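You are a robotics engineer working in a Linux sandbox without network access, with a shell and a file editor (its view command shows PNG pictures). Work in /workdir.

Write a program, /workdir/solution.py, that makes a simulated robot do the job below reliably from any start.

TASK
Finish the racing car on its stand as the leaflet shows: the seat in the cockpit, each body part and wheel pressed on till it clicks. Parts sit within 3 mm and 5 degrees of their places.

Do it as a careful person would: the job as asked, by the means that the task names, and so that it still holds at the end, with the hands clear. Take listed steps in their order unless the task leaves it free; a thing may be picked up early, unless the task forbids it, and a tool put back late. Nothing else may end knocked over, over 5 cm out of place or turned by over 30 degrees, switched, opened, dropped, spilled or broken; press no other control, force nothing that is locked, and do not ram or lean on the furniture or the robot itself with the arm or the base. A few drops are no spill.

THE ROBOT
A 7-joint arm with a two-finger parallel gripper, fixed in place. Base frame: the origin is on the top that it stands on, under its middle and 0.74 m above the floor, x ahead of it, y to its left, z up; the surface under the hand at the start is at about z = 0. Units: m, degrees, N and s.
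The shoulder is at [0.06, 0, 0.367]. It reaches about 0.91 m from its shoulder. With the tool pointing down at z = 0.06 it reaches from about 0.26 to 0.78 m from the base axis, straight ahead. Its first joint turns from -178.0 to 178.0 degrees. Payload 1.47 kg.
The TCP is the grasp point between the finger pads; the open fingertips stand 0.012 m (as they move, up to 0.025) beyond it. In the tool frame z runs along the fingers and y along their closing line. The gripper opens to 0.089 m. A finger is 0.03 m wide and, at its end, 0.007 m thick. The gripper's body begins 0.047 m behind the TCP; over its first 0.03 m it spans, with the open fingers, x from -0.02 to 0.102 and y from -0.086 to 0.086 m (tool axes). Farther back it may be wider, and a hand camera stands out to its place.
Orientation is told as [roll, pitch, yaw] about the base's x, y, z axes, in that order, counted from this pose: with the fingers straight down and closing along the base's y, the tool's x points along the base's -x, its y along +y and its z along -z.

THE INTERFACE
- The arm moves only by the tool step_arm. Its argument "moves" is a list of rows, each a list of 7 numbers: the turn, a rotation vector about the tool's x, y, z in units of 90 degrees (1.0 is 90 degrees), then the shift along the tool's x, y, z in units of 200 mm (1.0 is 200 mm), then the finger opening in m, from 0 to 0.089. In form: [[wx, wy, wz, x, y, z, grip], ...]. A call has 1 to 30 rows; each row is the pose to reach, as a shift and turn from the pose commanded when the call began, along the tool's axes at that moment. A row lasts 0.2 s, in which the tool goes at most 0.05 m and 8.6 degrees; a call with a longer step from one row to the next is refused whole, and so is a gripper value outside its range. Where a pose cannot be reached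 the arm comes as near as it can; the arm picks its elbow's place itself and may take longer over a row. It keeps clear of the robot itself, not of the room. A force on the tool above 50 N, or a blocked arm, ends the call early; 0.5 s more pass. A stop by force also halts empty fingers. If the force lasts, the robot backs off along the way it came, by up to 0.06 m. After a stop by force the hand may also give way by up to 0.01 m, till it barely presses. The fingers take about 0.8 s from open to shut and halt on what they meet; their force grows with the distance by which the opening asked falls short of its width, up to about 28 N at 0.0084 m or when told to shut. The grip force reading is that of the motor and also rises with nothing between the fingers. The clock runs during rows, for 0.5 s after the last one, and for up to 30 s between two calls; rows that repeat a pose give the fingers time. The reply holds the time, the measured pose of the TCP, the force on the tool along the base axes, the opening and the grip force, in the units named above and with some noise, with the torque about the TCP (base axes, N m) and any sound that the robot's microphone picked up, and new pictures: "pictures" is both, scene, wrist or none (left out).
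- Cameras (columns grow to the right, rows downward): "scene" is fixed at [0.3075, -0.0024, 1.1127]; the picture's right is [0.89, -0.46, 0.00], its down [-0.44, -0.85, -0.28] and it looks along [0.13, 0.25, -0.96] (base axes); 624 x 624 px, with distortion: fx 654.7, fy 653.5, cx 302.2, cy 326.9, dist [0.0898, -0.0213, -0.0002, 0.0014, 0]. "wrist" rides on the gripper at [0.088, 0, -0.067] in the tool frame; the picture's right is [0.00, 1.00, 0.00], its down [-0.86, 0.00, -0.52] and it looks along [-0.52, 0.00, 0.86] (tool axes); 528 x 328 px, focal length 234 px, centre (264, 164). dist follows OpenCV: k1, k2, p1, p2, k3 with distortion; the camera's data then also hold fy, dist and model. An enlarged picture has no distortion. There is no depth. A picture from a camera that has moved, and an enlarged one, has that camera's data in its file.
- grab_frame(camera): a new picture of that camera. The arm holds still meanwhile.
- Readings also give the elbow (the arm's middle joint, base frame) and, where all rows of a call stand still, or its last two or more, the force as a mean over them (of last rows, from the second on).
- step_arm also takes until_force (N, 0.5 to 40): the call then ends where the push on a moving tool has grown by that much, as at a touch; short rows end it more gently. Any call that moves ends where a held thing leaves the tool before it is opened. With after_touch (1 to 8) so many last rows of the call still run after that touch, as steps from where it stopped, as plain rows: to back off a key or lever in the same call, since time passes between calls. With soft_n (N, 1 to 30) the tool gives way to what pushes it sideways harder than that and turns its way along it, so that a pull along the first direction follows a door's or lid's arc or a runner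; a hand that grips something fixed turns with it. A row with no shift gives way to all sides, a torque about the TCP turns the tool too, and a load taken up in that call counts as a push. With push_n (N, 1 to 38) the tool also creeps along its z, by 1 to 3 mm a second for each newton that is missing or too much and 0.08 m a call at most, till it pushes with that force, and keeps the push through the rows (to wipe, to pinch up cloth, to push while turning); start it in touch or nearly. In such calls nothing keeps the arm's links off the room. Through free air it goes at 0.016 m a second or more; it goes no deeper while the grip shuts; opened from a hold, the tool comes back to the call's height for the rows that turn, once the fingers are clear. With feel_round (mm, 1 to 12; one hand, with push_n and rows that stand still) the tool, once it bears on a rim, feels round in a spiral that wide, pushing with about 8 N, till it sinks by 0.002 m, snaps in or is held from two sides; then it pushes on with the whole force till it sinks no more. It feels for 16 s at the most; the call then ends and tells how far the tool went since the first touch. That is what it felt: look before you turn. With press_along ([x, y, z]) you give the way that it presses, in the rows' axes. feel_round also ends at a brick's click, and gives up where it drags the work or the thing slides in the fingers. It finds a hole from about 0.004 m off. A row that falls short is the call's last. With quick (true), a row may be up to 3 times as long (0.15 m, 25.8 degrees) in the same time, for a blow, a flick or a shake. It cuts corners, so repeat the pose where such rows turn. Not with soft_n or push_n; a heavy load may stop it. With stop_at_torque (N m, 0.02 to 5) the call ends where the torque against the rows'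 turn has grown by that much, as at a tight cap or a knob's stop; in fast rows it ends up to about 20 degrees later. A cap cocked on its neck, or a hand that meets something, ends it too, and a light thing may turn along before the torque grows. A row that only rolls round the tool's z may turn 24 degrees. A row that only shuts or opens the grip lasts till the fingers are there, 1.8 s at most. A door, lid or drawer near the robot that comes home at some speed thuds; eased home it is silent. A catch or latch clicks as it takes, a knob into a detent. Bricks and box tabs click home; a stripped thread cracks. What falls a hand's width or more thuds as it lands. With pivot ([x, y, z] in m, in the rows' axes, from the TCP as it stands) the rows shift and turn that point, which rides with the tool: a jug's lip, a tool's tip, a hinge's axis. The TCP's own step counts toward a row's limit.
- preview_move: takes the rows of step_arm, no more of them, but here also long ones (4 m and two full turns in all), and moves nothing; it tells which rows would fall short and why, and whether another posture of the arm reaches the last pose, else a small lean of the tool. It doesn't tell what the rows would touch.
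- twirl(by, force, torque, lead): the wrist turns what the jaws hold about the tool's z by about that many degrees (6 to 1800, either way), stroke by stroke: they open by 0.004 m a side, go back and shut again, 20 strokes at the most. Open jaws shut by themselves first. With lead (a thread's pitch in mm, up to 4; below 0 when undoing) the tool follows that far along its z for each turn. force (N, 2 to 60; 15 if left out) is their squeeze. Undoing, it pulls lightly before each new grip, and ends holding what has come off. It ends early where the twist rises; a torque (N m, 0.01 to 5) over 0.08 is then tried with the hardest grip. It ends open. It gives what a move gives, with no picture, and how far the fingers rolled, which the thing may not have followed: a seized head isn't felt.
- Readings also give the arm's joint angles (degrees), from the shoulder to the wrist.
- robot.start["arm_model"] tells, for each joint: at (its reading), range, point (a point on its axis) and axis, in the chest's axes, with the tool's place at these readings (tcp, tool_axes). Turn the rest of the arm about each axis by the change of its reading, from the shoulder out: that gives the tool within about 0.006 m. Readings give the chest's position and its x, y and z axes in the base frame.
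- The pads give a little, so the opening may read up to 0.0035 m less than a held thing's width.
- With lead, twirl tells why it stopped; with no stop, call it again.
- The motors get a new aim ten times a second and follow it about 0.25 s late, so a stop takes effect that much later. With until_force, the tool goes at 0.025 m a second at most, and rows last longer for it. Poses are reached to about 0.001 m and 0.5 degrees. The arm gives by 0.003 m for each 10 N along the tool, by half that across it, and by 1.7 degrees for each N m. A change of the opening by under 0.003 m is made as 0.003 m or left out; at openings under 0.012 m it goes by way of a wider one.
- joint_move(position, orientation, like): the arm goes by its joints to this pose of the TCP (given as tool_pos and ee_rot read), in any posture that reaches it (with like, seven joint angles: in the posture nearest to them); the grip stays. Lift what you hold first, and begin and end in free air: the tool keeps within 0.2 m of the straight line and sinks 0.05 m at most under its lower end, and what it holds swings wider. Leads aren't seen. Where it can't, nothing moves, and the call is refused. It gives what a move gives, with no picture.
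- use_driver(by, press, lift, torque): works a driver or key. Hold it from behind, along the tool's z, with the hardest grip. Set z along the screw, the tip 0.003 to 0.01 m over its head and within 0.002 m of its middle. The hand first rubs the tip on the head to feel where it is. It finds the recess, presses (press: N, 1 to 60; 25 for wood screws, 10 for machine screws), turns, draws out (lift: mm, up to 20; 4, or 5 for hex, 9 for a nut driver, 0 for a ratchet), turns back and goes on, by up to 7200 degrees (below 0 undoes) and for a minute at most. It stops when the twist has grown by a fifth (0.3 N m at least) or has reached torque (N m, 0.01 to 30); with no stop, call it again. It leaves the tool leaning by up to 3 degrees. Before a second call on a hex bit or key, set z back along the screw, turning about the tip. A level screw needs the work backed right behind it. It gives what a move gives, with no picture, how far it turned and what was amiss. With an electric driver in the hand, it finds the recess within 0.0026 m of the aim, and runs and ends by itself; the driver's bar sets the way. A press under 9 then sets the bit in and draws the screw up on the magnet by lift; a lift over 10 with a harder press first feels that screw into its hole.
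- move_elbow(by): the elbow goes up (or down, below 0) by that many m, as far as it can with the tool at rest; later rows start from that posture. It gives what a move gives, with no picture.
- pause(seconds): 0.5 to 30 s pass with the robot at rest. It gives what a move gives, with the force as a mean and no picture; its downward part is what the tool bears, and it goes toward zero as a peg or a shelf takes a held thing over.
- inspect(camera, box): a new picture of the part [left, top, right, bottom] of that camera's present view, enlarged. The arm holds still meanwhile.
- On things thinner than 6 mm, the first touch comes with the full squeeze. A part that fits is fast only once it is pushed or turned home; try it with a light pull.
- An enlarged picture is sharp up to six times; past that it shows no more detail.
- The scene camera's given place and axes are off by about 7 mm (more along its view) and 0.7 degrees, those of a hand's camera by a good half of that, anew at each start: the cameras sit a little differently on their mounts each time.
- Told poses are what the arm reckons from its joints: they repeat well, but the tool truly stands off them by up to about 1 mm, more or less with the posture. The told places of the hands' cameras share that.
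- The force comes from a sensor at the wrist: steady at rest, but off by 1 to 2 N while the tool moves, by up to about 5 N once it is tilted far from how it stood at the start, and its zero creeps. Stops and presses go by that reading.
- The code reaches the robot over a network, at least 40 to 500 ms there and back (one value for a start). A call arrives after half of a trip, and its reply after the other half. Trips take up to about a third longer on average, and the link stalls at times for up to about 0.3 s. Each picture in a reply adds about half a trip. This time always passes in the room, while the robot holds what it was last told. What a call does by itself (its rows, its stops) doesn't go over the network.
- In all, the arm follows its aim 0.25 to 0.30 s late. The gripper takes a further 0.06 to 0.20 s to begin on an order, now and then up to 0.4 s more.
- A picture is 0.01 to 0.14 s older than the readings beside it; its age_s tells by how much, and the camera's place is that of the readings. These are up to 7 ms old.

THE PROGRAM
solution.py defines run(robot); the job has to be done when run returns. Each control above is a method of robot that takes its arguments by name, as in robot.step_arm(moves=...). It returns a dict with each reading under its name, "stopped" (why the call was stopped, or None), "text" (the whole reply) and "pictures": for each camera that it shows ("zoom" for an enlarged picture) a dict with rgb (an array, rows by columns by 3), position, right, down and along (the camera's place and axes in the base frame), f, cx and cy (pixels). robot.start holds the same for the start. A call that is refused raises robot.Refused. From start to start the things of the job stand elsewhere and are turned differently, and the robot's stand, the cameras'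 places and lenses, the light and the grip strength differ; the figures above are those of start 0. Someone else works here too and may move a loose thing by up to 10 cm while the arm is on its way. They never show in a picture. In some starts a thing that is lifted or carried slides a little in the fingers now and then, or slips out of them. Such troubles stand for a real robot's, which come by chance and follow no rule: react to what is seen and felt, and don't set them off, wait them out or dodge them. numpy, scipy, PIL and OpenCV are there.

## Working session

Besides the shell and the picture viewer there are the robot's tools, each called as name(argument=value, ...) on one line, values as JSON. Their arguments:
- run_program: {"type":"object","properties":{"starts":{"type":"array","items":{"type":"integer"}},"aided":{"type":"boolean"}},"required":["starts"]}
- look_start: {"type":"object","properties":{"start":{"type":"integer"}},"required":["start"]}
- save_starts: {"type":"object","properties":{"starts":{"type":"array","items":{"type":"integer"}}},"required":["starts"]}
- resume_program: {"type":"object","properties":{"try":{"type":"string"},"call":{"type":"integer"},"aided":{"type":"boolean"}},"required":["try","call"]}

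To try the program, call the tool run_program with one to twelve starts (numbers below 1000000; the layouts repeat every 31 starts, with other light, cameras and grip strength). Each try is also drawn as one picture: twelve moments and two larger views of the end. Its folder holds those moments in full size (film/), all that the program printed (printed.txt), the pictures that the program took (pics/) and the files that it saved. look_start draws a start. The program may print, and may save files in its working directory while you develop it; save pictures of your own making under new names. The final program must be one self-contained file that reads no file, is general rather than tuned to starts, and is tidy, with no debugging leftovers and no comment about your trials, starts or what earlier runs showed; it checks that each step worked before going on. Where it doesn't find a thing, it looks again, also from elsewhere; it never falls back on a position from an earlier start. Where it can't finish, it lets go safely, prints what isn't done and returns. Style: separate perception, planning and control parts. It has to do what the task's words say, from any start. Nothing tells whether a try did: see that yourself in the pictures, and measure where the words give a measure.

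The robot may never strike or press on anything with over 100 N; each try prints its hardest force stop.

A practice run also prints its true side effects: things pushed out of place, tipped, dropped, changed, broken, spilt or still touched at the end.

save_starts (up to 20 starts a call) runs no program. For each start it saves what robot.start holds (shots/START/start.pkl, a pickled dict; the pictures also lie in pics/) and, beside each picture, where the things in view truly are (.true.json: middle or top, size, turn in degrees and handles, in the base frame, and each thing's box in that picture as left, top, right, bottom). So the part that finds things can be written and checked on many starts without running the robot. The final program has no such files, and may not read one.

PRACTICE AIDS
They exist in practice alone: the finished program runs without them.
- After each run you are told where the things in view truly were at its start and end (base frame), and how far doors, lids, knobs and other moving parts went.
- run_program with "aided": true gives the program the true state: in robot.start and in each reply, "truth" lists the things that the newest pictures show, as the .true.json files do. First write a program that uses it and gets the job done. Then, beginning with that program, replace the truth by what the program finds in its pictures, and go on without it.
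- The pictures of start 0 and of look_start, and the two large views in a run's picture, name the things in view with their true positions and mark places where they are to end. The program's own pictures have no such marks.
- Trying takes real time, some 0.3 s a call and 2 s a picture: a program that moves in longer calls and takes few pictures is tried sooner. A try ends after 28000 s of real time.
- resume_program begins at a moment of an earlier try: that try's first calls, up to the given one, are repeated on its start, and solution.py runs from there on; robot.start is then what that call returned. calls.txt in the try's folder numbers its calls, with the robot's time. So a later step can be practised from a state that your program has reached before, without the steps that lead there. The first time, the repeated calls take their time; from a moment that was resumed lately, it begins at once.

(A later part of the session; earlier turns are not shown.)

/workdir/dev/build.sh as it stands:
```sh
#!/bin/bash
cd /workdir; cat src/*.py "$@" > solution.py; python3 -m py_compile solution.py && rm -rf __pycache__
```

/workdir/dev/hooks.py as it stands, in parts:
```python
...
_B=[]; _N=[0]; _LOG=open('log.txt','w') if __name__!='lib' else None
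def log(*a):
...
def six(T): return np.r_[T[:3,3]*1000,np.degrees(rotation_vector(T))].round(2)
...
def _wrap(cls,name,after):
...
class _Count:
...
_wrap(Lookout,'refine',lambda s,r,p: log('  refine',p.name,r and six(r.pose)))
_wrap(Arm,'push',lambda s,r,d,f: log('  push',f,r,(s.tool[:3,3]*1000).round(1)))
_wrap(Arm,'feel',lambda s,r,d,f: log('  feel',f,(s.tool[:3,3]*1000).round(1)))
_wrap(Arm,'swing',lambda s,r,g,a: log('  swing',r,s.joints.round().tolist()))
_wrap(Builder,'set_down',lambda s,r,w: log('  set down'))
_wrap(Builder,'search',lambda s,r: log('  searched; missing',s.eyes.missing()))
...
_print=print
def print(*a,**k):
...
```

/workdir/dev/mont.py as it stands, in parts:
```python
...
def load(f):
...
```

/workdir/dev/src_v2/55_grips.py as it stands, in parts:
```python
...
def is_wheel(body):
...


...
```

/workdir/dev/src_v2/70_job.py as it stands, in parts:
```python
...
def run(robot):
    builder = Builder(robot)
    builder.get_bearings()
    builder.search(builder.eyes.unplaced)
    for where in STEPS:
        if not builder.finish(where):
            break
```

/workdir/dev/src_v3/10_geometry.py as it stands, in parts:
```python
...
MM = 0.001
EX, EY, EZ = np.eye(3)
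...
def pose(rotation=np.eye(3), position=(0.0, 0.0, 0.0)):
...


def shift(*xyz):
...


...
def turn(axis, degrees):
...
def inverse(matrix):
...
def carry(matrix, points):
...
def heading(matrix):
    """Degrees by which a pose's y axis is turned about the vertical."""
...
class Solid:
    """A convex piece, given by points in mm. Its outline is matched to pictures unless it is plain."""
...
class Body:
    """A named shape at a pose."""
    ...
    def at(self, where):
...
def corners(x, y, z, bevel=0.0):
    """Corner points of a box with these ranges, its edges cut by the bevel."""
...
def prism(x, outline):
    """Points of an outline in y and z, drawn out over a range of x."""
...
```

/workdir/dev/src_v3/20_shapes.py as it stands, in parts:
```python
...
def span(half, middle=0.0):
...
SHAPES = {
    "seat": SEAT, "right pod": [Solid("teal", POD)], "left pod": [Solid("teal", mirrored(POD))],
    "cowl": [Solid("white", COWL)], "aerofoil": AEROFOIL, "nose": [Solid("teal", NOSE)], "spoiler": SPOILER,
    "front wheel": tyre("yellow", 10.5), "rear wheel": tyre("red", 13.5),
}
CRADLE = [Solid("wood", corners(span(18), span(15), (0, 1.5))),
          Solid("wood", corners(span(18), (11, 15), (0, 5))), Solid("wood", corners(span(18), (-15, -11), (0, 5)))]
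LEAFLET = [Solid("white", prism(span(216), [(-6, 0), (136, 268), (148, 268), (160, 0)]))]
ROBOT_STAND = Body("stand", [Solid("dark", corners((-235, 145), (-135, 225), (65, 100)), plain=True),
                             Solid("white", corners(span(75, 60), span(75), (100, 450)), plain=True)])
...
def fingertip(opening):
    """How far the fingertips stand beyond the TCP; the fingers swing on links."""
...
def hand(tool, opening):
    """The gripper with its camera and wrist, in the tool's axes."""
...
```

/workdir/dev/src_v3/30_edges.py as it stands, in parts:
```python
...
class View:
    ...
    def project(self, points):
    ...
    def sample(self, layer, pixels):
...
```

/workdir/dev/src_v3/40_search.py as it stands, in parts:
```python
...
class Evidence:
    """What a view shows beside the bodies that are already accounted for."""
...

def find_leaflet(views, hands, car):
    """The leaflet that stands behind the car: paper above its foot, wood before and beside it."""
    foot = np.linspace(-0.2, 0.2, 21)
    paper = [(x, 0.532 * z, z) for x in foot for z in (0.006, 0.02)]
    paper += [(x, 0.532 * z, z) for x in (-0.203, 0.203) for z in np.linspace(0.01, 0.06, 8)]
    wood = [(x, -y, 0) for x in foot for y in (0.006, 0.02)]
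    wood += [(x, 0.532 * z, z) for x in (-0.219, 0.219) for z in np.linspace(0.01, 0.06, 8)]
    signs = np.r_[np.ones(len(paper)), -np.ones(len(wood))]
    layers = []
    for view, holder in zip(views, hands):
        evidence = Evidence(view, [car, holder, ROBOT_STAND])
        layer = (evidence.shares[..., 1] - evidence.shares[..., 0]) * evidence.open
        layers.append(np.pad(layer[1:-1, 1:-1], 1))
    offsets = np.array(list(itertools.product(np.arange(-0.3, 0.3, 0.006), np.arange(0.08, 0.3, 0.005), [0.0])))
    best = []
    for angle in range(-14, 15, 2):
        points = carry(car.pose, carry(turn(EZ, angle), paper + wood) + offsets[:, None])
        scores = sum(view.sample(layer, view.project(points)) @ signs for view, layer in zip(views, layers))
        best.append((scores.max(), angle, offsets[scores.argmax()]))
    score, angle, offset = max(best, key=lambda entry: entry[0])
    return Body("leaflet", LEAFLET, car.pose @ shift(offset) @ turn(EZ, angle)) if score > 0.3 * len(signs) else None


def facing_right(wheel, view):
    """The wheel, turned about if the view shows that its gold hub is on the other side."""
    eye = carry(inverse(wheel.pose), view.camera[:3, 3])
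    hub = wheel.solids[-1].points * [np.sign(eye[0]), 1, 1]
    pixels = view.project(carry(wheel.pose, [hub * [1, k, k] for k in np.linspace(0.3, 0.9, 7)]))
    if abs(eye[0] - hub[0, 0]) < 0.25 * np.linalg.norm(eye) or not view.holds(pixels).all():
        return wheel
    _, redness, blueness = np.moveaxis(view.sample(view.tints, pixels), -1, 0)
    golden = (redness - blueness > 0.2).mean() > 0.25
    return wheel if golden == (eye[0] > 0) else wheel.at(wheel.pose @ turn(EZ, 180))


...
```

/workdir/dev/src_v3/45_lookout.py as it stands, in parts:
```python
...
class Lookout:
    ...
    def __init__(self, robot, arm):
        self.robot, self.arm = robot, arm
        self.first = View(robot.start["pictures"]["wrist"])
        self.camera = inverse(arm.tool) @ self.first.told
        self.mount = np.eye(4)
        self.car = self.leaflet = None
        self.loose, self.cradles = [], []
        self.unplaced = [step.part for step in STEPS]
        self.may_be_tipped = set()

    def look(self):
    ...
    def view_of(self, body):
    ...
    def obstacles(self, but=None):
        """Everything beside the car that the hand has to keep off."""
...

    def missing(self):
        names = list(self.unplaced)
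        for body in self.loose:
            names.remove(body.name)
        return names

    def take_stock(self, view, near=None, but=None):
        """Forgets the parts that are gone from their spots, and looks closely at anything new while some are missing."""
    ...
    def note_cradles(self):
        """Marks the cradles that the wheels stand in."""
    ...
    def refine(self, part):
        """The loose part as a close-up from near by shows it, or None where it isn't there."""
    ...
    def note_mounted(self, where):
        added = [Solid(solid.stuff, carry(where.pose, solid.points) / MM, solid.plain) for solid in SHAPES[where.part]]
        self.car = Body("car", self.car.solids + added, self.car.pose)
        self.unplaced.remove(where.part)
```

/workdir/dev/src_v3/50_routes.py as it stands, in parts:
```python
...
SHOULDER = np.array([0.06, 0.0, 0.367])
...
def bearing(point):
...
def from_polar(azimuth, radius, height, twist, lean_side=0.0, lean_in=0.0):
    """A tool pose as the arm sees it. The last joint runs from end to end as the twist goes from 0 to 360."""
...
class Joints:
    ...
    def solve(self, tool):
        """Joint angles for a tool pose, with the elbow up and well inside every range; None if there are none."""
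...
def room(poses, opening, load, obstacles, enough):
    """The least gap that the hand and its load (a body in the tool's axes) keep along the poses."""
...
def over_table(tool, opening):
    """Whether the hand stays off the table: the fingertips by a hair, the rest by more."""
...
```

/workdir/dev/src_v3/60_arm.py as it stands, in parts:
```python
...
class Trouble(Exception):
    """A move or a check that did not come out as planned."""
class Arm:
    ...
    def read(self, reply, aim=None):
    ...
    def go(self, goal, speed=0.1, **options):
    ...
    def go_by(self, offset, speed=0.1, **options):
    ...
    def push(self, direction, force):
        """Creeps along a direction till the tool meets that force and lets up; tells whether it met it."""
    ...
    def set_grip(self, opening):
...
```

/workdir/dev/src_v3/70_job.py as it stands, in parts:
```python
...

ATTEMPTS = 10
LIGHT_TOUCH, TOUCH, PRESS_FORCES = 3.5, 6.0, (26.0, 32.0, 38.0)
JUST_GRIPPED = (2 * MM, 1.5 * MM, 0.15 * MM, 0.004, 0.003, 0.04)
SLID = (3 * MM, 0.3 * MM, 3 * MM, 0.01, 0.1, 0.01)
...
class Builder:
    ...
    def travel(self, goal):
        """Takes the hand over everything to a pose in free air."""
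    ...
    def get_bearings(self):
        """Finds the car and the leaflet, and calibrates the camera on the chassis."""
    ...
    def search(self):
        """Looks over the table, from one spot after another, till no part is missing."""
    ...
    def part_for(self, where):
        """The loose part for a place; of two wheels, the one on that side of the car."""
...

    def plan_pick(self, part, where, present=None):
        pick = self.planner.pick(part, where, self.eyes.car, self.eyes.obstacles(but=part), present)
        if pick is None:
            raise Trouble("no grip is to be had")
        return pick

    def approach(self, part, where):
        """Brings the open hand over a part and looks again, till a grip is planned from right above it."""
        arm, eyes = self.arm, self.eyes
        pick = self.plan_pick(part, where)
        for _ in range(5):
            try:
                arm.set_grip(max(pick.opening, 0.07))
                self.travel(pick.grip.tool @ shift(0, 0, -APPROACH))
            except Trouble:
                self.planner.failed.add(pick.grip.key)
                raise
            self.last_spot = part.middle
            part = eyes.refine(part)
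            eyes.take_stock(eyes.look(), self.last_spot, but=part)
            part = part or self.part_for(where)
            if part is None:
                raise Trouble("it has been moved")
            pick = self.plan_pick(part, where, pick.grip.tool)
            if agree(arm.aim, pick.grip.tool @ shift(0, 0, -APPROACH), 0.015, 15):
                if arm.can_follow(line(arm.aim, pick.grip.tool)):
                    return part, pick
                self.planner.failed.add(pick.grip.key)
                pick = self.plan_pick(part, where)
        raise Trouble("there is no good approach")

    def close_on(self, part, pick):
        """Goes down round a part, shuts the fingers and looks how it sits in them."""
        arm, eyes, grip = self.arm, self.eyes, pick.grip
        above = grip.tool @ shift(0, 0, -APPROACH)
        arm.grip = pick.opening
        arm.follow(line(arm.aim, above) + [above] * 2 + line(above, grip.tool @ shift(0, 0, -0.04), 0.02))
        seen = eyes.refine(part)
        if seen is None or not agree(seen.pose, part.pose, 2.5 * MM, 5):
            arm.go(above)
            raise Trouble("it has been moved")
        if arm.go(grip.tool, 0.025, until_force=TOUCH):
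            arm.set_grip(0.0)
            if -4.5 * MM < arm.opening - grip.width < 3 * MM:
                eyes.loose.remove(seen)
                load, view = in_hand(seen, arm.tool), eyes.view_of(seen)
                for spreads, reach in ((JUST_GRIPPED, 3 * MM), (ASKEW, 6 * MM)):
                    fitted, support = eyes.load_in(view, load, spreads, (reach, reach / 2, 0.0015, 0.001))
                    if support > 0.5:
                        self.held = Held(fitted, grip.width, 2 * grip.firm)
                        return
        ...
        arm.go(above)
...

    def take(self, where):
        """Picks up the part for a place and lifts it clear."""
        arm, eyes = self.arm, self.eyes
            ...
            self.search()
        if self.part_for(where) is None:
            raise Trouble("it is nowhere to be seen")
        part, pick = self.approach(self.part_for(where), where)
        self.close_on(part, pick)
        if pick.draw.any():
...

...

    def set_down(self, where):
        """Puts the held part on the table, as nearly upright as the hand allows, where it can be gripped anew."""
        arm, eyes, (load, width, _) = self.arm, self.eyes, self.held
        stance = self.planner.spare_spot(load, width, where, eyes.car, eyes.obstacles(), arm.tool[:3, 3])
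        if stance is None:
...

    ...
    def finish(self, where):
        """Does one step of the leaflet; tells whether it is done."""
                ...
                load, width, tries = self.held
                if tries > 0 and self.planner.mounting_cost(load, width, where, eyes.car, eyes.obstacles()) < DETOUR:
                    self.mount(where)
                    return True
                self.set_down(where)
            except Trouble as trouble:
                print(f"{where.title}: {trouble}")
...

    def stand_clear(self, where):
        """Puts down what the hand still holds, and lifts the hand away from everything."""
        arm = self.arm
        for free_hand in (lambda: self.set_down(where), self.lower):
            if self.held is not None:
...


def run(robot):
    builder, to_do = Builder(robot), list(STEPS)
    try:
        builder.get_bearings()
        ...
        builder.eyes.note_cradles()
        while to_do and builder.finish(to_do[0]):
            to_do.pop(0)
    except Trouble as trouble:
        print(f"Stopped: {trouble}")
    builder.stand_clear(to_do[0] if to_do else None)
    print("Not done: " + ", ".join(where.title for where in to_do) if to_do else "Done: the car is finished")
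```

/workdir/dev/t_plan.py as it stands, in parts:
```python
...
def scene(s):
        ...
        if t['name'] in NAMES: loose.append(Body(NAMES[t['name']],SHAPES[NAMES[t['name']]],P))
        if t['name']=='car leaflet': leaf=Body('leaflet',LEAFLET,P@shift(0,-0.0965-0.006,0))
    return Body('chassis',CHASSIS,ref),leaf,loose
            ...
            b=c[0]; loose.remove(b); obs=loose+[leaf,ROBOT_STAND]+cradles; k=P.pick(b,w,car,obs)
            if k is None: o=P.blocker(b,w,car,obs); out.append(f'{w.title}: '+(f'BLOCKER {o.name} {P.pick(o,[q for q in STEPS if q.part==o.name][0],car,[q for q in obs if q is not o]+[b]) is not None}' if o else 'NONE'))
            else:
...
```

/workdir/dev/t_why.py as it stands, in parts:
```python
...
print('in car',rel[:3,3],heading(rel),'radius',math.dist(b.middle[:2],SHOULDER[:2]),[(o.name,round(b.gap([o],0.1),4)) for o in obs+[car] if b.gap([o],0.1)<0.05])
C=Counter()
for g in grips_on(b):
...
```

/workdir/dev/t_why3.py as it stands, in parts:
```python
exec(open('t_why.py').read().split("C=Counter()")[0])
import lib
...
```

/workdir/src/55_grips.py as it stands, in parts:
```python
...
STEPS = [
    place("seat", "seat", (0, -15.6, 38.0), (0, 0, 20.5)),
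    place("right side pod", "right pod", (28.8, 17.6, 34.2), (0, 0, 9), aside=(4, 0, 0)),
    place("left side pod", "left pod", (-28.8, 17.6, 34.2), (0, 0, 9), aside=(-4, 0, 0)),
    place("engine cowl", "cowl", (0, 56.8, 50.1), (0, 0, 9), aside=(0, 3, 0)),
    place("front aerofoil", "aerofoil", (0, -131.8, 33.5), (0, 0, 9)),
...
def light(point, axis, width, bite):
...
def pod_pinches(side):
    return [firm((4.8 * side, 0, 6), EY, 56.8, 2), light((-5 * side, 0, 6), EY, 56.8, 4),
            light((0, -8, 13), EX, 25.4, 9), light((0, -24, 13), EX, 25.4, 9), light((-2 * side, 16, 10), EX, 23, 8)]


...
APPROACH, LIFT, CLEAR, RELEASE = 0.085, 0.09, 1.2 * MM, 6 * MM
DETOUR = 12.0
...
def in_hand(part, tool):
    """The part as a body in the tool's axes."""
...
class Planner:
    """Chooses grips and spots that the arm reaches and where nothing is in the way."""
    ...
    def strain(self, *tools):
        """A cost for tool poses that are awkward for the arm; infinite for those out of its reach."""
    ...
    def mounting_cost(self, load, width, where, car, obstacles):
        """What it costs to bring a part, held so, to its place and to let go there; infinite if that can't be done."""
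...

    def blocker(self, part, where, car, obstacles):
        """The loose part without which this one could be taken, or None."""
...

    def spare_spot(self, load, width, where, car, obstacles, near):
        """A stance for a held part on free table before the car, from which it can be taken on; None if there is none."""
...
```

```bash
cd /workdir; cat dev/e_common.py | head -40; cat > dev/e2.py <<'E'

def run(robot):
    _B.append(_Count(robot)); B=Builder(_B[0]); arm,eyes=B.arm,B.eyes
    B.get_bearings(); B.search(); eyes.note_cradles()
    import pickle
    _print('leaflet',six(inverse(eyes.car.pose)@eyes.leaflet.pose))
    for name,top,way in(('nose',(0,8,16.2),(0.2,-1,0)),('left pod',(0,-4,22),(-0.5,-1,0)),('cowl',(0,-20,31),(0,-1,0))):
        part=[b for b in eyes.loose if b.name==name][0]; pt=carry(part.pose,np.array(top)*MM); way=eyes.car.pose[:3,:3]@way; way/=np.linalg.norm(way)
        things=[eyes.car]+eyes.obstacles(but=part); best=None
        for tw,lean,d in itertools.product(range(15,360,15),(0,12,24,36),range(0,360,30)):
            R=from_polar(bearing(pt),0,0,tw,lean*math.cos(math.radians(d)),lean*math.sin(math.radians(d)))[:3,:3]
            c=np.array(corners(span(0.016),span(0.007),(fingertip(0),)))@R.T; low=c[c[:,2]<c[:,2].min()+1e-4].mean(0)
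            T=pose(R,pt-low); gap=room([T,shift(0,0,0.03)@T,shift(0,0,0.06)@T],0,None,things,0.012)
            cost=(lean/12)**2+(0.012-gap)*1000
            if gap>0.003 and(best is None or cost<best[0]):
                cost+=B.planner.strain(T,shift(0,0,0.06)@T)
                if cost<1e3 and(best is None or cost<best[0]): best=(cost,T,gap,tw,lean,d)
        _print(name,best and best[2:],six(part.pose))
        if best is None: continue
        T=best[1]; arm.set_grip(0.0); B.travel(shift(0,0,0.06)@T); arm.go(shift(0,0,0.008)@T,0.04); arm.push(-EZ,4.0)
        _print('touch dz',(arm.tool-T)[2,3])
        arm.go_by(-0.0015*EZ); r=arm.go_by(way*0.05,0.025); _print(r,_B[0].txt.split('force')[1][:30])
        arm.go_by(0.06*EZ); arm.set_grip(0.089)
E
dev/build.sh dev/hooks.py dev/e2.py
```

```text
np.set_printoptions(precision=2,suppress=True,linewidth=200)
def brief(r): return ' / '.join(l for l in r['text'].split('\n') if not l.startswith(('joint','elbow','chest','finger')))
class Rec:
    def __init__(s,r): s._r=r; s.start=r.start; s.Refused=r.Refused; s.last=None
    def __getattr__(s,k):
        f=getattr(s._r,k)
        def g(**a):
            s.last=f(**a); return s.last
        return g
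```

run_program(starts=[13], aided=true)

```text
start 13: the program ran to its end; ended at 78 s after 55 calls; force stops 0; side effects: none; picture: runs/023_start13/film.png
truly, at the start (base frame, m): racing seat middle [0.454, -0.112, 0.018], turned -121.0 degrees; front aerofoil middle [0.251, -0.033, 0.008], turned -99.0 degrees; nose cone middle [0.832, -0.057, 0.009], turned 99.0 degrees; left side pod middle [0.45, 0.105, 0.012], turned -114.0 degrees; right side pod middle [0.428, -0.198, 0.012], turned 117.0 degrees; engine cowl middle [0.351, 0.048, 0.018], turned 97.0 degrees; tail spoiler middle [0.59, -0.326, 0.021], turned -142.0 degrees; yellow-ringed slick tyre middle [0.375, 0.155, 0.024], turned -45.0 degrees; red-ringed slick tyre middle [0.322, 0.208, 0.024], turned -45.0 degrees; yellow-ringed slick tyre middle [0.607, -0.077, 0.024], turned -45.0 degrees; red-ringed slick tyre middle [0.661, -0.131, 0.024], turned -45.0 degrees; car leaflet middle [0.642, 0.139, 0.133], turned -47.0 degrees
truly, at the end (base frame, m): racing seat middle [0.454, -0.112, 0.018], turned -121.0 degrees; front aerofoil middle [0.251, -0.033, 0.008], turned -99.0 degrees; nose cone middle [0.832, -0.057, 0.009], turned 99.0 degrees; left side pod middle [0.407, 0.092, 0.012], turned -112.0 degrees; right side pod middle [0.428, -0.198, 0.012], turned 117.0 degrees; engine cowl middle [0.35, 0.047, 0.018], turned 97.0 degrees; tail spoiler middle [0.59, -0.326, 0.021], turned -142.0 degrees; yellow-ringed slick tyre middle [0.375, 0.155, 0.024], turned -45.0 degrees; red-ringed slick tyre middle [0.322, 0.208, 0.024], turned -45.0 degrees; yellow-ringed slick tyre middle [0.607, -0.077, 0.024], turned -45.0 degrees; red-ringed slick tyre middle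 [0.661, -0.131, 0.024], turned -45.0 degrees; car leaflet middle [0.642, 0.139, 0.133], turned -47.0 degrees
leaflet [ 36. 140.  -0.   0.  -0.  -2.]
nose None [839.33 -55.86  -0.    -0.     0.    99.49]
left pod (0.012, 60, 0, 0) [ 450.56  105.19   -0.05    0.01    0.01 -114.32]
touch dz 0.0010886264623467326
True : [1.9, 0.3, 4.9]
moment: [0.0
cowl (0.012, 60, 0, 0) [350.9   48.39   0.01   0.03   0.    97.09]
touch dz 0.0013433175244270956
True : [0.1, 0.0, 0.0]
moment: [0.0
```

```bash
cd /workdir/dev; cat > t_why4.py <<'E'
exec(open('t_why.py').read().split("C=Counter()")[0])
import lib
from scipy.optimize import differential_evolution
leaf=Body('leaflet',[Solid("white", prism(span(210), [(0, 0), (141, 265), (146, 265), (160, 0)]))],leaf.pose@shift(0,0.006,0))
Y=[-50.3,-44.3,-34.2,-20.1,0,25.2,50.3]; HW=[4.3,6.1,7.85,9.5,11.1,12.5,13.6]; H=[4.5,6.9,9.8,12.85,15.7,17.4,17.85]
def f(v,side,show=False):
    y,tilt,lean,skew=v; w=2*np.interp(y+5,Y,HW)*MM; h=np.interp(y,Y,H)*MM
    pt=carry(b.pose,[0,y*MM,0]); sw=shift(pt)@turn(EZ,skew)@shift(-pt); axis=(sw@b.pose)[:3,0]*side
    span_=(w+0.032*abs(sw[0,1]))/sw[0,0]; ac=np.cross(EZ,axis); F=pose(np.column_stack([ac,axis,np.cross(ac,axis)]),pt)@turn(EX,lean*side)@turn(EY,tilt*side)
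    T=F@shift(-np.sign(F[2,0])*-0.0,0,0)
    # lowest pad corner at the point
    T=F@shift(np.sign(F[2,0])*0.014,0,-fingertip(w)); op=span_+0.0065
    low=min(hand(T,op).lows[:,2]); T=shift(0,0,0.001-low)@T
    tipc=carry(T,[[-np.sign(F[2,0])*0.016,s*w/2,fingertip(w)] for s in(1,-1)])[:,2].max()
    poses=[T@shift(0,0,-k) for k in(0,0.02,0.04,0.06,APPROACH)]
    gap=min(hand(t,op).gap([leaf],0.05) for t in poses)
    ang=P.joints.solve(T); overlap=0.6*h-tipc
    if show: print(v.round(1),'gap',gap*1000,'overlap',overlap*1000,ang,over_table(T,op))
    return -gap*1000+(50+math.dist(carry(T,[0,0,-0.3])[:2],SHOULDER[:2])*200-120 if ang is None else 0)+max(0,0.001-overlap)*8000+(0 if over_table(T,op) else 10)
for side in(1,-1):
  for sk in(0.01,45):
    r=differential_evolution(f,[(-40,45),(-55,0),(-25,10),(-sk,sk)],args=(side,),maxiter=18,popsize=10,seed=1,polish=False); f(r.x,side,True)
E
time python3 t_why4.py 13 "nose cone"
```

```text
in car [0.309 0.233 0.   ] 144.0 radius 0.7736888702896704 [('leaflet', np.float64(0.0175))]
[ 15.1 -19.3 -13.8  -0. ] gap -1.4614394768592553 overlap 1.0103106598977463 [-12.297  81.532   8.587  40.025  15.072  45.736 151.95 ] True
[-16.6 -38.6 -10.4  20.4] gap 9.923942681029946 overlap 1.1727586765155635 [-16.925  84.831  17.68   40.58   27.81   37.046 115.872] True
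[ 15.  -19.4 -13.7  -0. ] gap -1.6320405903657853 overlap 1.0674563283400527 [-12.289  81.399   8.582  40.301  15.02   45.513 -28.043] True
[-36.7 -54.3  -5.   26. ] gap 12.521077742379788 overlap 2.0039714359024576 [-19.349  88.23   23.051  40.668  48.915  32.211 -94.994] True
real	0m13.443s
user	0m12.972s
sys	0m0.130s
```

```bash
cd /workdir; python3 - <<'E'
def sub(p,*pairs):
    s=open(p).read()
    for a,b in pairs:
        assert s.count(a)==1,(p,a,s.count(a))
        s=s.replace(a,b)
    open(p,'w').write(s)
sub('src/20_shapes.py',("prism(span(216), [(-6, 0), (136, 268), (148, 268), (160, 0)])","prism(span(212.5), [(-3, 0), (139, 268), (148, 268), (160, 0)])"))
p='src/40_search.py'; s=open(p).read(); a=s.index('def find_leaflet'); b=s.index('def facing_right')
s=s[:a]+'''def find_leaflet(views, hands, car):
    """The leaflet that stands behind the car: paper above its foot, wood before and beside it."""
    foot, rise, steps = np.linspace(-0.2, 0.2, 21), np.linspace(0.01, 0.06, 8), (2 * MM, 7 * MM)
    paper = [(x, 0.532 * z, z) for x in foot for z in (*steps, 0.02)]
    paper += [(side * (0.21 - step), 0.532 * z, z) for side in (-1, 1) for step in steps for z in rise]
    wood = [(x, -y, 0) for x in foot for y in (*steps, 0.02)]
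    wood += [(side * (0.21 + step), 0.532 * z, z) for side in (-1, 1) for step in steps for z in rise]
    signs = np.r_[np.ones(len(paper)), -np.ones(len(wood))]
    layers = []
    for view, holder in zip(views, hands):
        evidence = Evidence(view, [car, holder, ROBOT_STAND])
        layer = (evidence.shares[..., 1] - evidence.shares[..., 0]) * evidence.open
        layers.append(np.pad(layer[1:-1, 1:-1], 1))
    best = car.pose @ shift(0, 0.19, 0)
    for across, along, step, angles in ((0.3, 0.11, 0.006, np.arange(-14, 15, 2)), (0.01, 0.01, MM, np.arange(-2, 2.1, 0.4))):
        offsets = np.array(list(itertools.product(np.arange(-across, across, step), np.arange(-along, along, step), [0.0])))
        found = []
        for angle in angles:
            points = carry(best, carry(turn(EZ, angle), paper + wood) + offsets[:, None])
            scores = sum(view.sample(layer, view.project(points)) @ signs for view, layer in zip(views, layers))
            found.append((scores.max(), best @ shift(offsets[scores.argmax()]) @ turn(EZ, angle)))
        score, best = max(found, key=lambda entry: entry[0])
    return Body("leaflet", LEAFLET, best) if score > 0.3 * len(signs) else None


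'''+s[b:]; open(p,'w').write(s)
sub('src/45_lookout.py',("self.unplaced = [step.part for step in STEPS]","self.to_do = list(STEPS)"),
("names = list(self.unplaced)","names = [where.part for where in self.to_do]"),
("        self.unplaced.remove(where.part)","        self.to_do = [other for other in self.to_do if other is not where]"),
("    def missing(self):",'''    def place_of(self, part):
        """The first free place on the car that takes a part like this."""
        return next(where for where in self.to_do if where.part == part.name)

    def missing(self):'''))
sub('src/70_job.py',
('''    def plan_pick(self, part, where, present=None):
        pick = self.planner.pick(part, where, self.eyes.car, self.eyes.obstacles(but=part), present)
''','''    def plan_pick(self, part, present=None):
        eyes = self.eyes
        pick = self.planner.pick(part, eyes.place_of(part), eyes.car, eyes.obstacles(but=part), present)
'''),
('''    def approach(self, part, where):''','''    def approach(self, part):'''),
('''        pick = self.plan_pick(part, where)
        for _ in range(5):
            try:
                arm.set_grip(max(pick.opening, 0.07))
                self.travel(pick.grip.tool @ shift(0, 0, -APPROACH))
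''','''        pick = self.plan_pick(part)
        for _ in range(5):
            above = pick.grip.tool @ shift(0, 0, -APPROACH)
            roomy = room([above], WIDE_VIEW, None, [eyes.car] + eyes.obstacles(), 0.012) >= 0.012
            try:
                self.rise()
                arm.set_grip(max(pick.opening, WIDE_VIEW * roomy))
                self.travel(above)
'''),
("part = part or self.part_for(where)","part = seen or self.part_for(eyes.place_of(part))"),
("            part = eyes.refine(part)\n            eyes.take_stock(eyes.look(), self.last_spot, but=part)","            seen = eyes.refine(part)\n            eyes.take_stock(eyes.look(), self.last_spot, but=seen)"),
("self.plan_pick(part, where, pick.grip.tool)","self.plan_pick(part, pick.grip.tool)"),
("                pick = self.plan_pick(part, where)\n","                pick = self.plan_pick(part)\n"),
("load, view = in_hand(seen, arm.tool), eyes.view_of(seen)","gripped = seen.at(grip.swivel @ seen.pose)\n                load, view = in_hand(gripped, arm.tool), eyes.view_of(gripped)"),
('''        """Picks up the part for a place and lifts it clear."""''','''        """Picks up the part for a place, or else the one that is in its way, and lifts it clear."""'''),
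('''        if self.part_for(where) is None:
            raise Trouble("it is nowhere to be seen")
        part, pick = self.approach(self.part_for(where), where)
''','''        part = self.part_for(where)
        if part is None:
            raise Trouble("it is nowhere to be seen")
        part, pick = self.approach(self.planner.first_to_take(part, where, eyes.car, eyes.obstacles(but=part)))
'''),
("    def set_down(self, where):","    def set_down(self):"),
("spare_spot(load, width, where, eyes.car","spare_spot(load, width, eyes.place_of(load), eyes.car"),
('''                if tries > 0 and self.planner.mounting_cost(load, width, where, eyes.car, eyes.obstacles()) < DETOUR:
''','''                if (load.name == where.part and tries > 0
                        and self.planner.mounting_cost(load, width, where, eyes.car, eyes.obstacles()) < DETOUR):
'''),
("                self.set_down(where)\n","                self.set_down()\n"),
("    def stand_clear(self, where):","    def stand_clear(self):"),
("(lambda: self.set_down(where), self.lower)","(self.set_down, self.lower)"),
('''    builder, to_do = Builder(robot), list(STEPS)
''','''    builder = Builder(robot)
'''),
('''        while to_do and builder.finish(to_do[0]):
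            to_do.pop(0)
''','''        for where in STEPS:
            if not builder.finish(where):
                break
'''),
('''    builder.stand_clear(to_do[0] if to_do else None)
    print("Not done: " + ", ".join(where.title for where in to_do) if to_do else "Done: the car is finished")''','''    builder.stand_clear()
    left = [where.title for where in builder.eyes.to_do]
    print("Not done: " + ", ".join(left) if left else "Done: the car is finished")'''),
("ATTEMPTS = 10\n","ATTEMPTS = 10\nWIDE_VIEW = 0.07\n"),
("                self.rise()\n",""),
)
p='src/55_grips.py'; s=open(p).read(); a=s.index('    def blocker('); b=s.index('    def spare_spot(')
s=s[:a]+'''    def first_to_take(self, part, where, car, obstacles):
        """The part itself, or else a loose neighbour without which it could be taken."""
        near = [other for other in obstacles if other.name in SHAPES and part.gap([other], 0.05) < 0.05]
        if near and not self.pick(part, where, car, obstacles):
            for other in sorted(near, key=lambda other: part.gap([other], 0.05)):
                if self.pick(part, where, car, [body for body in obstacles if body is not other]):
                    return other
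        return part

'''+s[b:]; open(p,'w').write(s)
sub('src/55_grips.py',("light((0, -24, 13), EX, 25.4, 9), light((-2 * side, 16, 10), EX, 23, 8)]","light((0, -24, 13), EX, 25.4, 9), light((0, -36, 13), EX, 24.5, 9),\n            light((-2 * side, 16, 10), EX, 23, 8)]"))
sub('dev/t_plan.py',("o=P.blocker(b,w,car,obs);","o=P.first_to_take(b,w,car,obs); o=None if o is b else o;"),("P@shift(0,-0.0965-0.006,0)","P@shift(0,-0.0965,0)"))
sub('dev/hooks.py',("lambda s,r,w: log('  set down')","lambda s,r: log('  set down')"),("_wrap(Arm,'push'","_wrap(Builder,'get_bearings',lambda s,r: log('leaflet centre',six(s.eyes.leaflet.pose@shift(0,0.0965,0))))\n_wrap(Arm,'push'"))
E
cd dev; python3 t_plan.py
```

```text
0 cone:(1,-1,12,0,-9,0) stage [1.9s]
1 spoiler:(0,-1,12,0,0,0); right rear wheel:(0,-1,0,0,-3,0) [1.0s]
2 pod:(4,1,0,0,-14,0) draw20 stage; cowl:(0,1,-12,0,0,0) [1.5s]
3 aerofoil: draw5; cone:(0,1,12,0,0,0) [1.0s]
4 seat:(0,1,0,0,-6,0); pod: draw25; cowl:(0,-1,0,9,0,0) stage; right rear wheel:(0,-1,0,0,-3,0) [1.4s]
5 aerofoil: draw20; spoiler:(0,1,12,0,0,0); left rear wheel:(0,1,0,-18,0,0) [1.0s]
6 seat:(0,1,0,-9,0,0) stage; cone:(0,1,-12,0,0,0); spoiler:(0,1,12,0,0,0) [1.5s]
7 spoiler:(0,1,12,0,0,0) [0.9s]
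8 pod:(2,-1,0,0,0,0) stage; pod:(0,1,-12,0,0,0) [1.1s]
9 seat:(0,1,12,0,0,0); cowl: draw15; spoiler:(0,1,12,0,0,0); right rear wheel:(0,-1,0,0,-3,0) [1.1s]
10 pod:(2,-1,12,0,0,0) stage; pod:(2,1,-12,0,0,0) stage; spoiler:(0,-1,-12,0,0,0) [1.5s]
11 seat:(0,1,36,0,6,0); aerofoil:(0,1,-12,0,0,0) draw15; spoiler:(0,1,12,0,0,0); right rear wheel:(0,-1,0,0,-3,0) [2.5s]
12 cowl:(2,1,0,0,0,0) draw5 stage; aerofoil: draw10; cone:(0,1,-12,0,0,0); spoiler:(0,1,12,0,0,0) [1.0s]
13 pod:(2,1,0,0,0,0) stage; aerofoil:(1,1,0,9,0,0) stage; cone:(3,1,-36,-9,-14,20) stage; spoiler:(0,1,12,0,0,0) [7.7s]
14  [0.9s]
15 cowl:(1,-1,-12,9,0,0) stage; spoiler:(0,-1,-12,0,0,0) [1.4s]
16 pod:(4,1,12,0,-14,0) draw5 stage; cone:(0,-1,-12,0,0,0); spoiler:(0,-1,-12,0,0,0) [1.4s]
17 pod:(0,1,-12,0,0,0); aerofoil:(3,-1,0,0,-14,0) draw10 stage; spoiler:(0,-1,-12,0,0,0) [1.3s]
18 pod:(5,1,0,0,0,0) stage; pod:(5,1,0,0,0,0) stage; spoiler:(0,1,12,0,0,0) [1.2s]
19 right side pod: BLOCKER spoiler True; aerofoil: draw15; cone:(0,-1,-24,0,0,0); spoiler:(0,1,12,0,0,0); right rear wheel:(0,-1,0,0,-3,0) [15.1s]
20 spoiler:(0,-1,24,0,0,0); right rear wheel:(0,-1,12,9,9,0) [2.0s]
21 pod:(0,-1,-12,0,0,0); pod:(3,-1,0,0,0,0) stage; cowl:(0,1,-12,0,0,0); spoiler:(0,1,12,0,0,0); right rear wheel:(0,-1,0,0,-3,0) [1.2s]
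22 cowl:(3,1,-12,0,0,0) draw5 stage [1.2s]
23 pod:(0,1,-12,0,0,0); left front wheel:(0,1,0,0,9,0); left rear wheel:(0,1,0,-9,0,0) [1.5s]
24 pod:(0,1,-12,0,0,0); cowl:(0,1,-24,0,0,0) draw15 [1.2s]
25 spoiler:(0,1,12,0,0,0); right rear wheel:(0,-1,0,0,-3,0) [1.0s]
26 right rear wheel:(0,-1,0,9,-3,0) [1.1s]
27 seat:(0,1,0,0,6,0); pod:(2,-1,0,0,0,0) stage; spoiler:(0,-1,-12,0,0,0); left rear wheel:(0,1,0,-18,0,0) [1.2s]
28 seat:(0,1,0,0,-6,0); pod:(0,1,-12,0,0,0) [1.0s]
29 seat:(0,1,0,0,-6,0); pod:(0,-1,-12,0,0,0) stage; cowl:(0,1,-12,0,0,0); aerofoil:(0,-1,12,0,0,0); cone:(3,-1,0,0,0,0) draw15 stage [1.3s]
30 cowl:(0,-1,-24,0,0,0); spoiler:(0,1,12,0,0,0) [0.9s]
```

```bash
cd /workdir; python3 - <<'E'
p='src/55_grips.py'; s=open(p).read()
s=s.replace("light((0, -24, 13), EX, 25.4, 9), light((0, -36, 13), EX, 24.5, 9),\n            light((-2 * side, 16, 10), EX, 23, 8)]","light((0, -24, 13), EX, 25.4, 9), light((-2 * side, 16, 10), EX, 23, 8)]")
open(p,'w').write(s)
E
cd dev; python3 t_plan.py 2 16; cat > t_mc.py <<'E'
from t_plan import *
rng=np.random.default_rng(int(sys.argv[1])); n=bad=0; t0=time.time()
while time.time()-t0<float(sys.argv[2]):
    s=rng.integers(31); st=pickle.load(open(f'../shots/{s}/start.pkl','rb')); P=Planner(st); car,leaf,loose=scene(s)
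    cradles=[Body('cradle',CRADLE,shift(*b.middle[:2],0)@turn(EZ,heading(b.pose))) for b in loose if is_wheel(b)]; k=rng.integers(7); b=None
    for i,w in enumerate(STEPS):
        c=[b for b in loose if b.name==w.part]; b=c[0] if c else None
        if b: loose.remove(b)
        if i==k: break
        car=Body('chassis',car.solids+[Solid(x.stuff,carry(w.pose,x.points)/MM,x.plain) for x in SHAPES[w.part]],car.pose)
    if b is None: continue
    obs=loose+[leaf,ROBOT_STAND]+cradles
    a=rng.uniform(0,6.28); r=rng.uniform(0.03,0.1); b=b.at(shift(r*math.cos(a),r*math.sin(a),0)@b.pose@turn(EZ,rng.uniform(-30,30)))
    if b.gap(obs+[car],0.003)<0.003: continue
    n+=1
    if not P.pick(b,w,car,obs):
        o=P.first_to_take(b,w,car,obs); rel=inverse(car.pose)@b.pose
        if o is b: bad+=1
        print(s,w.title,'NONE' if o is b else 'blocker',rel[:2,3].round(3),round(heading(rel)),round(math.dist(b.middle[:2],SHOULDER[:2]),3),[(o.name,round(float(b.gap([o],0.1)),3)) for o in obs+[car] if b.gap([o],0.1)<0.04],flush=True)
print(n,bad)
E
python3 t_mc.py 1 150 > /tmp/m1 & python3 t_mc.py 2 150 > /tmp/m2; wait; cat /tmp/m1 /tmp/m2
```

```text
2 pod:(4,1,0,9,0,0) draw20 stage; cowl:(0,1,-12,0,0,0) [1.5s]
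16 pod:(1,1,0,0,-14,-20) draw5 stage; cone:(0,-1,-12,0,0,0); spoiler:(0,-1,-12,0,0,0) [2.4s]
0 nose cone NONE [0.322 0.225] 126 0.795 [('leaflet', 0.013)]
15 engine cowl NONE [-0.143 -0.159] 170 0.128 [('stand', 0.03)]
17 left side pod NONE [-0.245 -0.038] -96 0.227 []
15 engine cowl NONE [-0.127 -0.158] 161 0.138 [('stand', 0.03)]
15 engine cowl NONE [-0.143 -0.204] 161 0.094 [('stand', 0.03)]
17 left side pod NONE [-0.19  -0.087] -101 0.19 []
30 engine cowl NONE [-0.263 -0.131] 34 0.141 [('stand', 0.03)]
15 engine cowl NONE [-0.105 -0.133] 169 0.172 [('stand', 0.035), ('chassis', 0.037)]
13 nose cone NONE [0.305 0.298] 116 0.814 [('leaflet', 0.003)]
640 9
10 left side pod NONE [-0.248 -0.161] -12 0.12 []
22 engine cowl NONE [-0.214 -0.098] 8 0.174 [('stand', 0.03)]
28 seat NONE [0.038 0.092] 45 0.452 [('chassis', 0.004)]
15 engine cowl NONE [-0.127 -0.203] 174 0.106 [('stand', 0.03)]
24 front aerofoil NONE [-0.246 -0.115] -22 0.2 []
23 left side pod NONE [-0.154 -0.177] -146 0.113 []
11 front aerofoil NONE [-0.296 -0.131] -66 0.195 []
5 left side pod NONE [-0.019  0.114] -164 0.436 [('leaflet', 0.013), ('chassis', 0.007)]
623 8
```

```bash
cd /workdir; dev/build.sh dev/hooks.py
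```

```text
(no output)
```

run_program(starts=[13,16,19,2])

```text
start 13: the program ran to its end; ended at 341 s after 235 calls; force stops 0; side effects: none; picture: runs/024_start13/film.png
truly, at the start (base frame, m): racing seat middle [0.454, -0.112, 0.018], turned -121.0 degrees; front aerofoil middle [0.251, -0.033, 0.008], turned -99.0 degrees; nose cone middle [0.832, -0.057, 0.009], turned 99.0 degrees; left side pod middle [0.45, 0.105, 0.012], turned -114.0 degrees; right side pod middle [0.428, -0.198, 0.012], turned 117.0 degrees; engine cowl middle [0.351, 0.048, 0.018], turned 97.0 degrees; tail spoiler middle [0.59, -0.326, 0.021], turned -142.0 degrees; yellow-ringed slick tyre middle [0.375, 0.155, 0.024], turned -45.0 degrees; red-ringed slick tyre middle [0.322, 0.208, 0.024], turned -45.0 degrees; yellow-ringed slick tyre middle [0.607, -0.077, 0.024], turned -45.0 degrees; red-ringed slick tyre middle [0.661, -0.131, 0.024], turned -45.0 degrees; car leaflet middle [0.642, 0.139, 0.133], turned -47.0 degrees
truly, at the end (base frame, m): racing seat middle [0.439, -0.014, 0.056], turned -45.0 degrees; front aerofoil middle [0.356, -0.097, 0.041], turned -45.0 degrees; nose cone middle [0.832, -0.057, 0.009], turned 99.0 degrees; left side pod middle [0.442, 0.03, 0.046], turned -45.0 degrees; right side pod middle [0.482, -0.011, 0.046], turned -45.0 degrees; engine cowl middle [0.49, 0.037, 0.068], turned -45.0 degrees; tail spoiler middle [0.59, -0.326, 0.021], turned -142.0 degrees; yellow-ringed slick tyre middle [0.375, 0.155, 0.024], turned -45.0 degrees; red-ringed slick tyre middle [0.322, 0.208, 0.024], turned -45.0 degrees; yellow-ringed slick tyre middle [0.607, -0.077, 0.024], turned -45.0 degrees; red-ringed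 slick tyre middle [0.661, -0.131, 0.024], turned -45.0 degrees; car leaflet middle [0.642, 0.139, 0.133], turned -47.0 degrees
left side pod: it has been moved
left side pod: it has been moved
left side pod: it has been moved
nose cone: no grip is to be had
nose cone: no grip is to be had
nose cone: no grip is to be had
nose cone: no grip is to be had
nose cone: no grip is to be had
nose cone: no grip is to be had
nose cone: no grip is to be had
nose cone: no grip is to be had
nose cone: no grip is to be had
nose cone: no grip is to be had
Not done: nose cone, tail spoiler, right front wheel, left front wheel, right rear wheel, left rear wheel

start 16: the program ran to its end; ended at 661 s after 395 calls; force stops 1, the hardest at 50 N; side effects: none; picture: runs/024_start16/film.png
truly, at the start (base frame, m): racing seat middle [0.675, 0.24, 0.018], turned 26.0 degrees; front aerofoil middle [0.071, 0.395, 0.008], turned -126.0 degrees; nose cone middle [0.258, 0.089, 0.009], turned 130.0 degrees; left side pod middle [0.387, 0.15, 0.012], turned -119.0 degrees; right side pod middle [0.695, 0.063, 0.012], turned -167.0 degrees; engine cowl middle [0.498, 0.02, 0.018], turned 75.0 degrees; tail spoiler middle [0.572, 0.205, 0.021], turned 116.0 degrees; yellow-ringed slick tyre middle [0.256, 0.325, 0.024], turned 0.0 degrees; red-ringed slick tyre middle [0.18, 0.325, 0.024], turned 0.0 degrees; yellow-ringed slick tyre middle [0.584, 0.325, 0.024], turned 0.0 degrees; red-ringed slick tyre middle [0.66, 0.325, 0.024], turned 0.0 degrees
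truly, at the end (base frame, m): racing seat middle [0.42, 0.25, 0.056], turned 0.0 degrees; front aerofoil middle [0.42, 0.133, 0.041], turned 0.0 degrees; nose cone middle [0.42, 0.175, 0.059], turned 0.0 degrees; left side pod middle [0.392, 0.283, 0.046], turned 0.0 degrees; right side pod middle [0.449, 0.283, 0.046], turned 0.0 degrees; engine cowl middle [0.42, 0.322, 0.068], turned 0.0 degrees; tail spoiler middle [0.42, 0.392, 0.071], turned 0.0 degrees; yellow-ringed slick tyre middle [0.37, 0.183, 0.05], turned -90.0 degrees; red-ringed slick tyre middle [0.371, 0.359, 0.05], turned 90.0 degrees; yellow-ringed slick tyre middle [0.471, 0.183, 0.05], turned 90.0 degrees; red-ringed slick tyre middle [0.47, 0.359, 0.05], turned -92.0 degrees; car leaflet middle [0.486, 0.523, 0.133], turned 4.0 degrees
left side pod: the fingers missed it
left side pod: the fingers missed it
tail spoiler: it has been moved
Done: the car is finished

start 19: the program ran to its end; ended at 756 s after 424 calls; force stops 0; side effects: none; picture: runs/024_start19/film.png
truly, at the start (base frame, m): racing seat middle [0.286, 0.249, 0.018], turned -131.0 degrees; front aerofoil middle [0.392, 0.145, 0.008], turned -105.0 degrees; nose cone middle [0.771, 0.225, 0.009], turned -14.0 degrees; right side pod middle [0.466, 0.418, 0.012], turned 2.0 degrees; engine cowl middle [0.583, 0.251, 0.018], turned -150.0 degrees; tail spoiler middle [0.525, 0.405, 0.021], turned -139.0 degrees; yellow-ringed slick tyre middle [0.256, 0.375, 0.024], turned 0.0 degrees; red-ringed slick tyre middle [0.18, 0.375, 0.024], turned 0.0 degrees; yellow-ringed slick tyre middle [0.584, 0.375, 0.024], turned 0.0 degrees; red-ringed slick tyre middle [0.66, 0.375, 0.024], turned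 0.0 degrees
truly, at the end (base frame, m): racing seat middle [0.42, 0.3, 0.056], turned 0.0 degrees; front aerofoil middle [0.42, 0.183, 0.041], turned 0.0 degrees; nose cone middle [0.42, 0.225, 0.059], turned 0.0 degrees; left side pod middle [0.392, 0.333, 0.046], turned 0.0 degrees; right side pod middle [0.449, 0.333, 0.046], turned 0.0 degrees; engine cowl middle [0.42, 0.372, 0.068], turned 0.0 degrees; tail spoiler middle [0.42, 0.442, 0.071], turned 0.0 degrees; yellow-ringed slick tyre middle [0.37, 0.233, 0.05], turned 91.0 degrees; red-ringed slick tyre middle [0.371, 0.409, 0.05], turned -92.0 degrees; yellow-ringed slick tyre middle [0.471, 0.233, 0.05], turned -90.0 degrees; red-ringed slick tyre middle [0.47, 0.409, 0.05], turned -91.0 degrees; car leaflet middle [0.401, 0.576, 0.133], turned 2.0 degrees; gear spacer middle [-0.002, 0.285, 0.004], turned 0.0 degrees
right side pod: the fingers missed it
left front wheel: it slipped out of the fingers
Done: the car is finished

start 2: the program ran to its end; ended at 556 s after 354 calls; force stops 0; side effects: none; picture: runs/024_start2/film.png
truly, at the start (base frame, m): racing seat middle [0.19, 0.248, 0.018], turned -37.0 degrees; front aerofoil middle [0.468, 0.084, 0.008], turned -136.0 degrees; nose cone middle [0.5, 0.296, 0.009], turned -62.0 degrees; left side pod middle [0.015, 0.461, 0.012], turned 134.0 degrees; right side pod middle [0.347, 0.178, 0.012], turned -66.0 degrees; engine cowl middle [0.462, 0.2, 0.018], turned 85.0 degrees; tail spoiler middle [0.69, 0.33, 0.021], turned 78.0 degrees; yellow-ringed slick tyre middle [0.156, 0.375, 0.024], turned 0.0 degrees; red-ringed slick tyre middle [0.08, 0.375, 0.024], turned 0.0 degrees; yellow-ringed slick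 tyre middle [0.484, 0.375, 0.024], turned 0.0 degrees; red-ringed slick tyre middle [0.56, 0.375, 0.024], turned 0.0 degrees; car leaflet middle [0.325, 0.563, 0.133], turned 0.0 degrees
truly, at the end (base frame, m): racing seat middle [0.32, 0.3, 0.056], turned 0.0 degrees; front aerofoil middle [0.32, 0.183, 0.041], turned 0.0 degrees; nose cone middle [0.32, 0.225, 0.059], turned 0.0 degrees; left side pod middle [0.292, 0.333, 0.046], turned -1.0 degrees; right side pod middle [0.349, 0.333, 0.046], turned 0.0 degrees; engine cowl middle [0.32, 0.372, 0.068], turned 0.0 degrees; tail spoiler middle [0.32, 0.442, 0.071], turned 0.0 degrees; yellow-ringed slick tyre middle [0.27, 0.233, 0.05], turned -90.0 degrees; red-ringed slick tyre middle [0.271, 0.409, 0.05], turned -90.0 degrees; yellow-ringed slick tyre middle [0.371, 0.233, 0.05], turned 90.0 degrees; red-ringed slick tyre middle [0.37, 0.409, 0.05], turned 90.0 degrees; car leaflet middle [0.325, 0.563, 0.133], turned 0.0 degrees
Done: the car is finished
```

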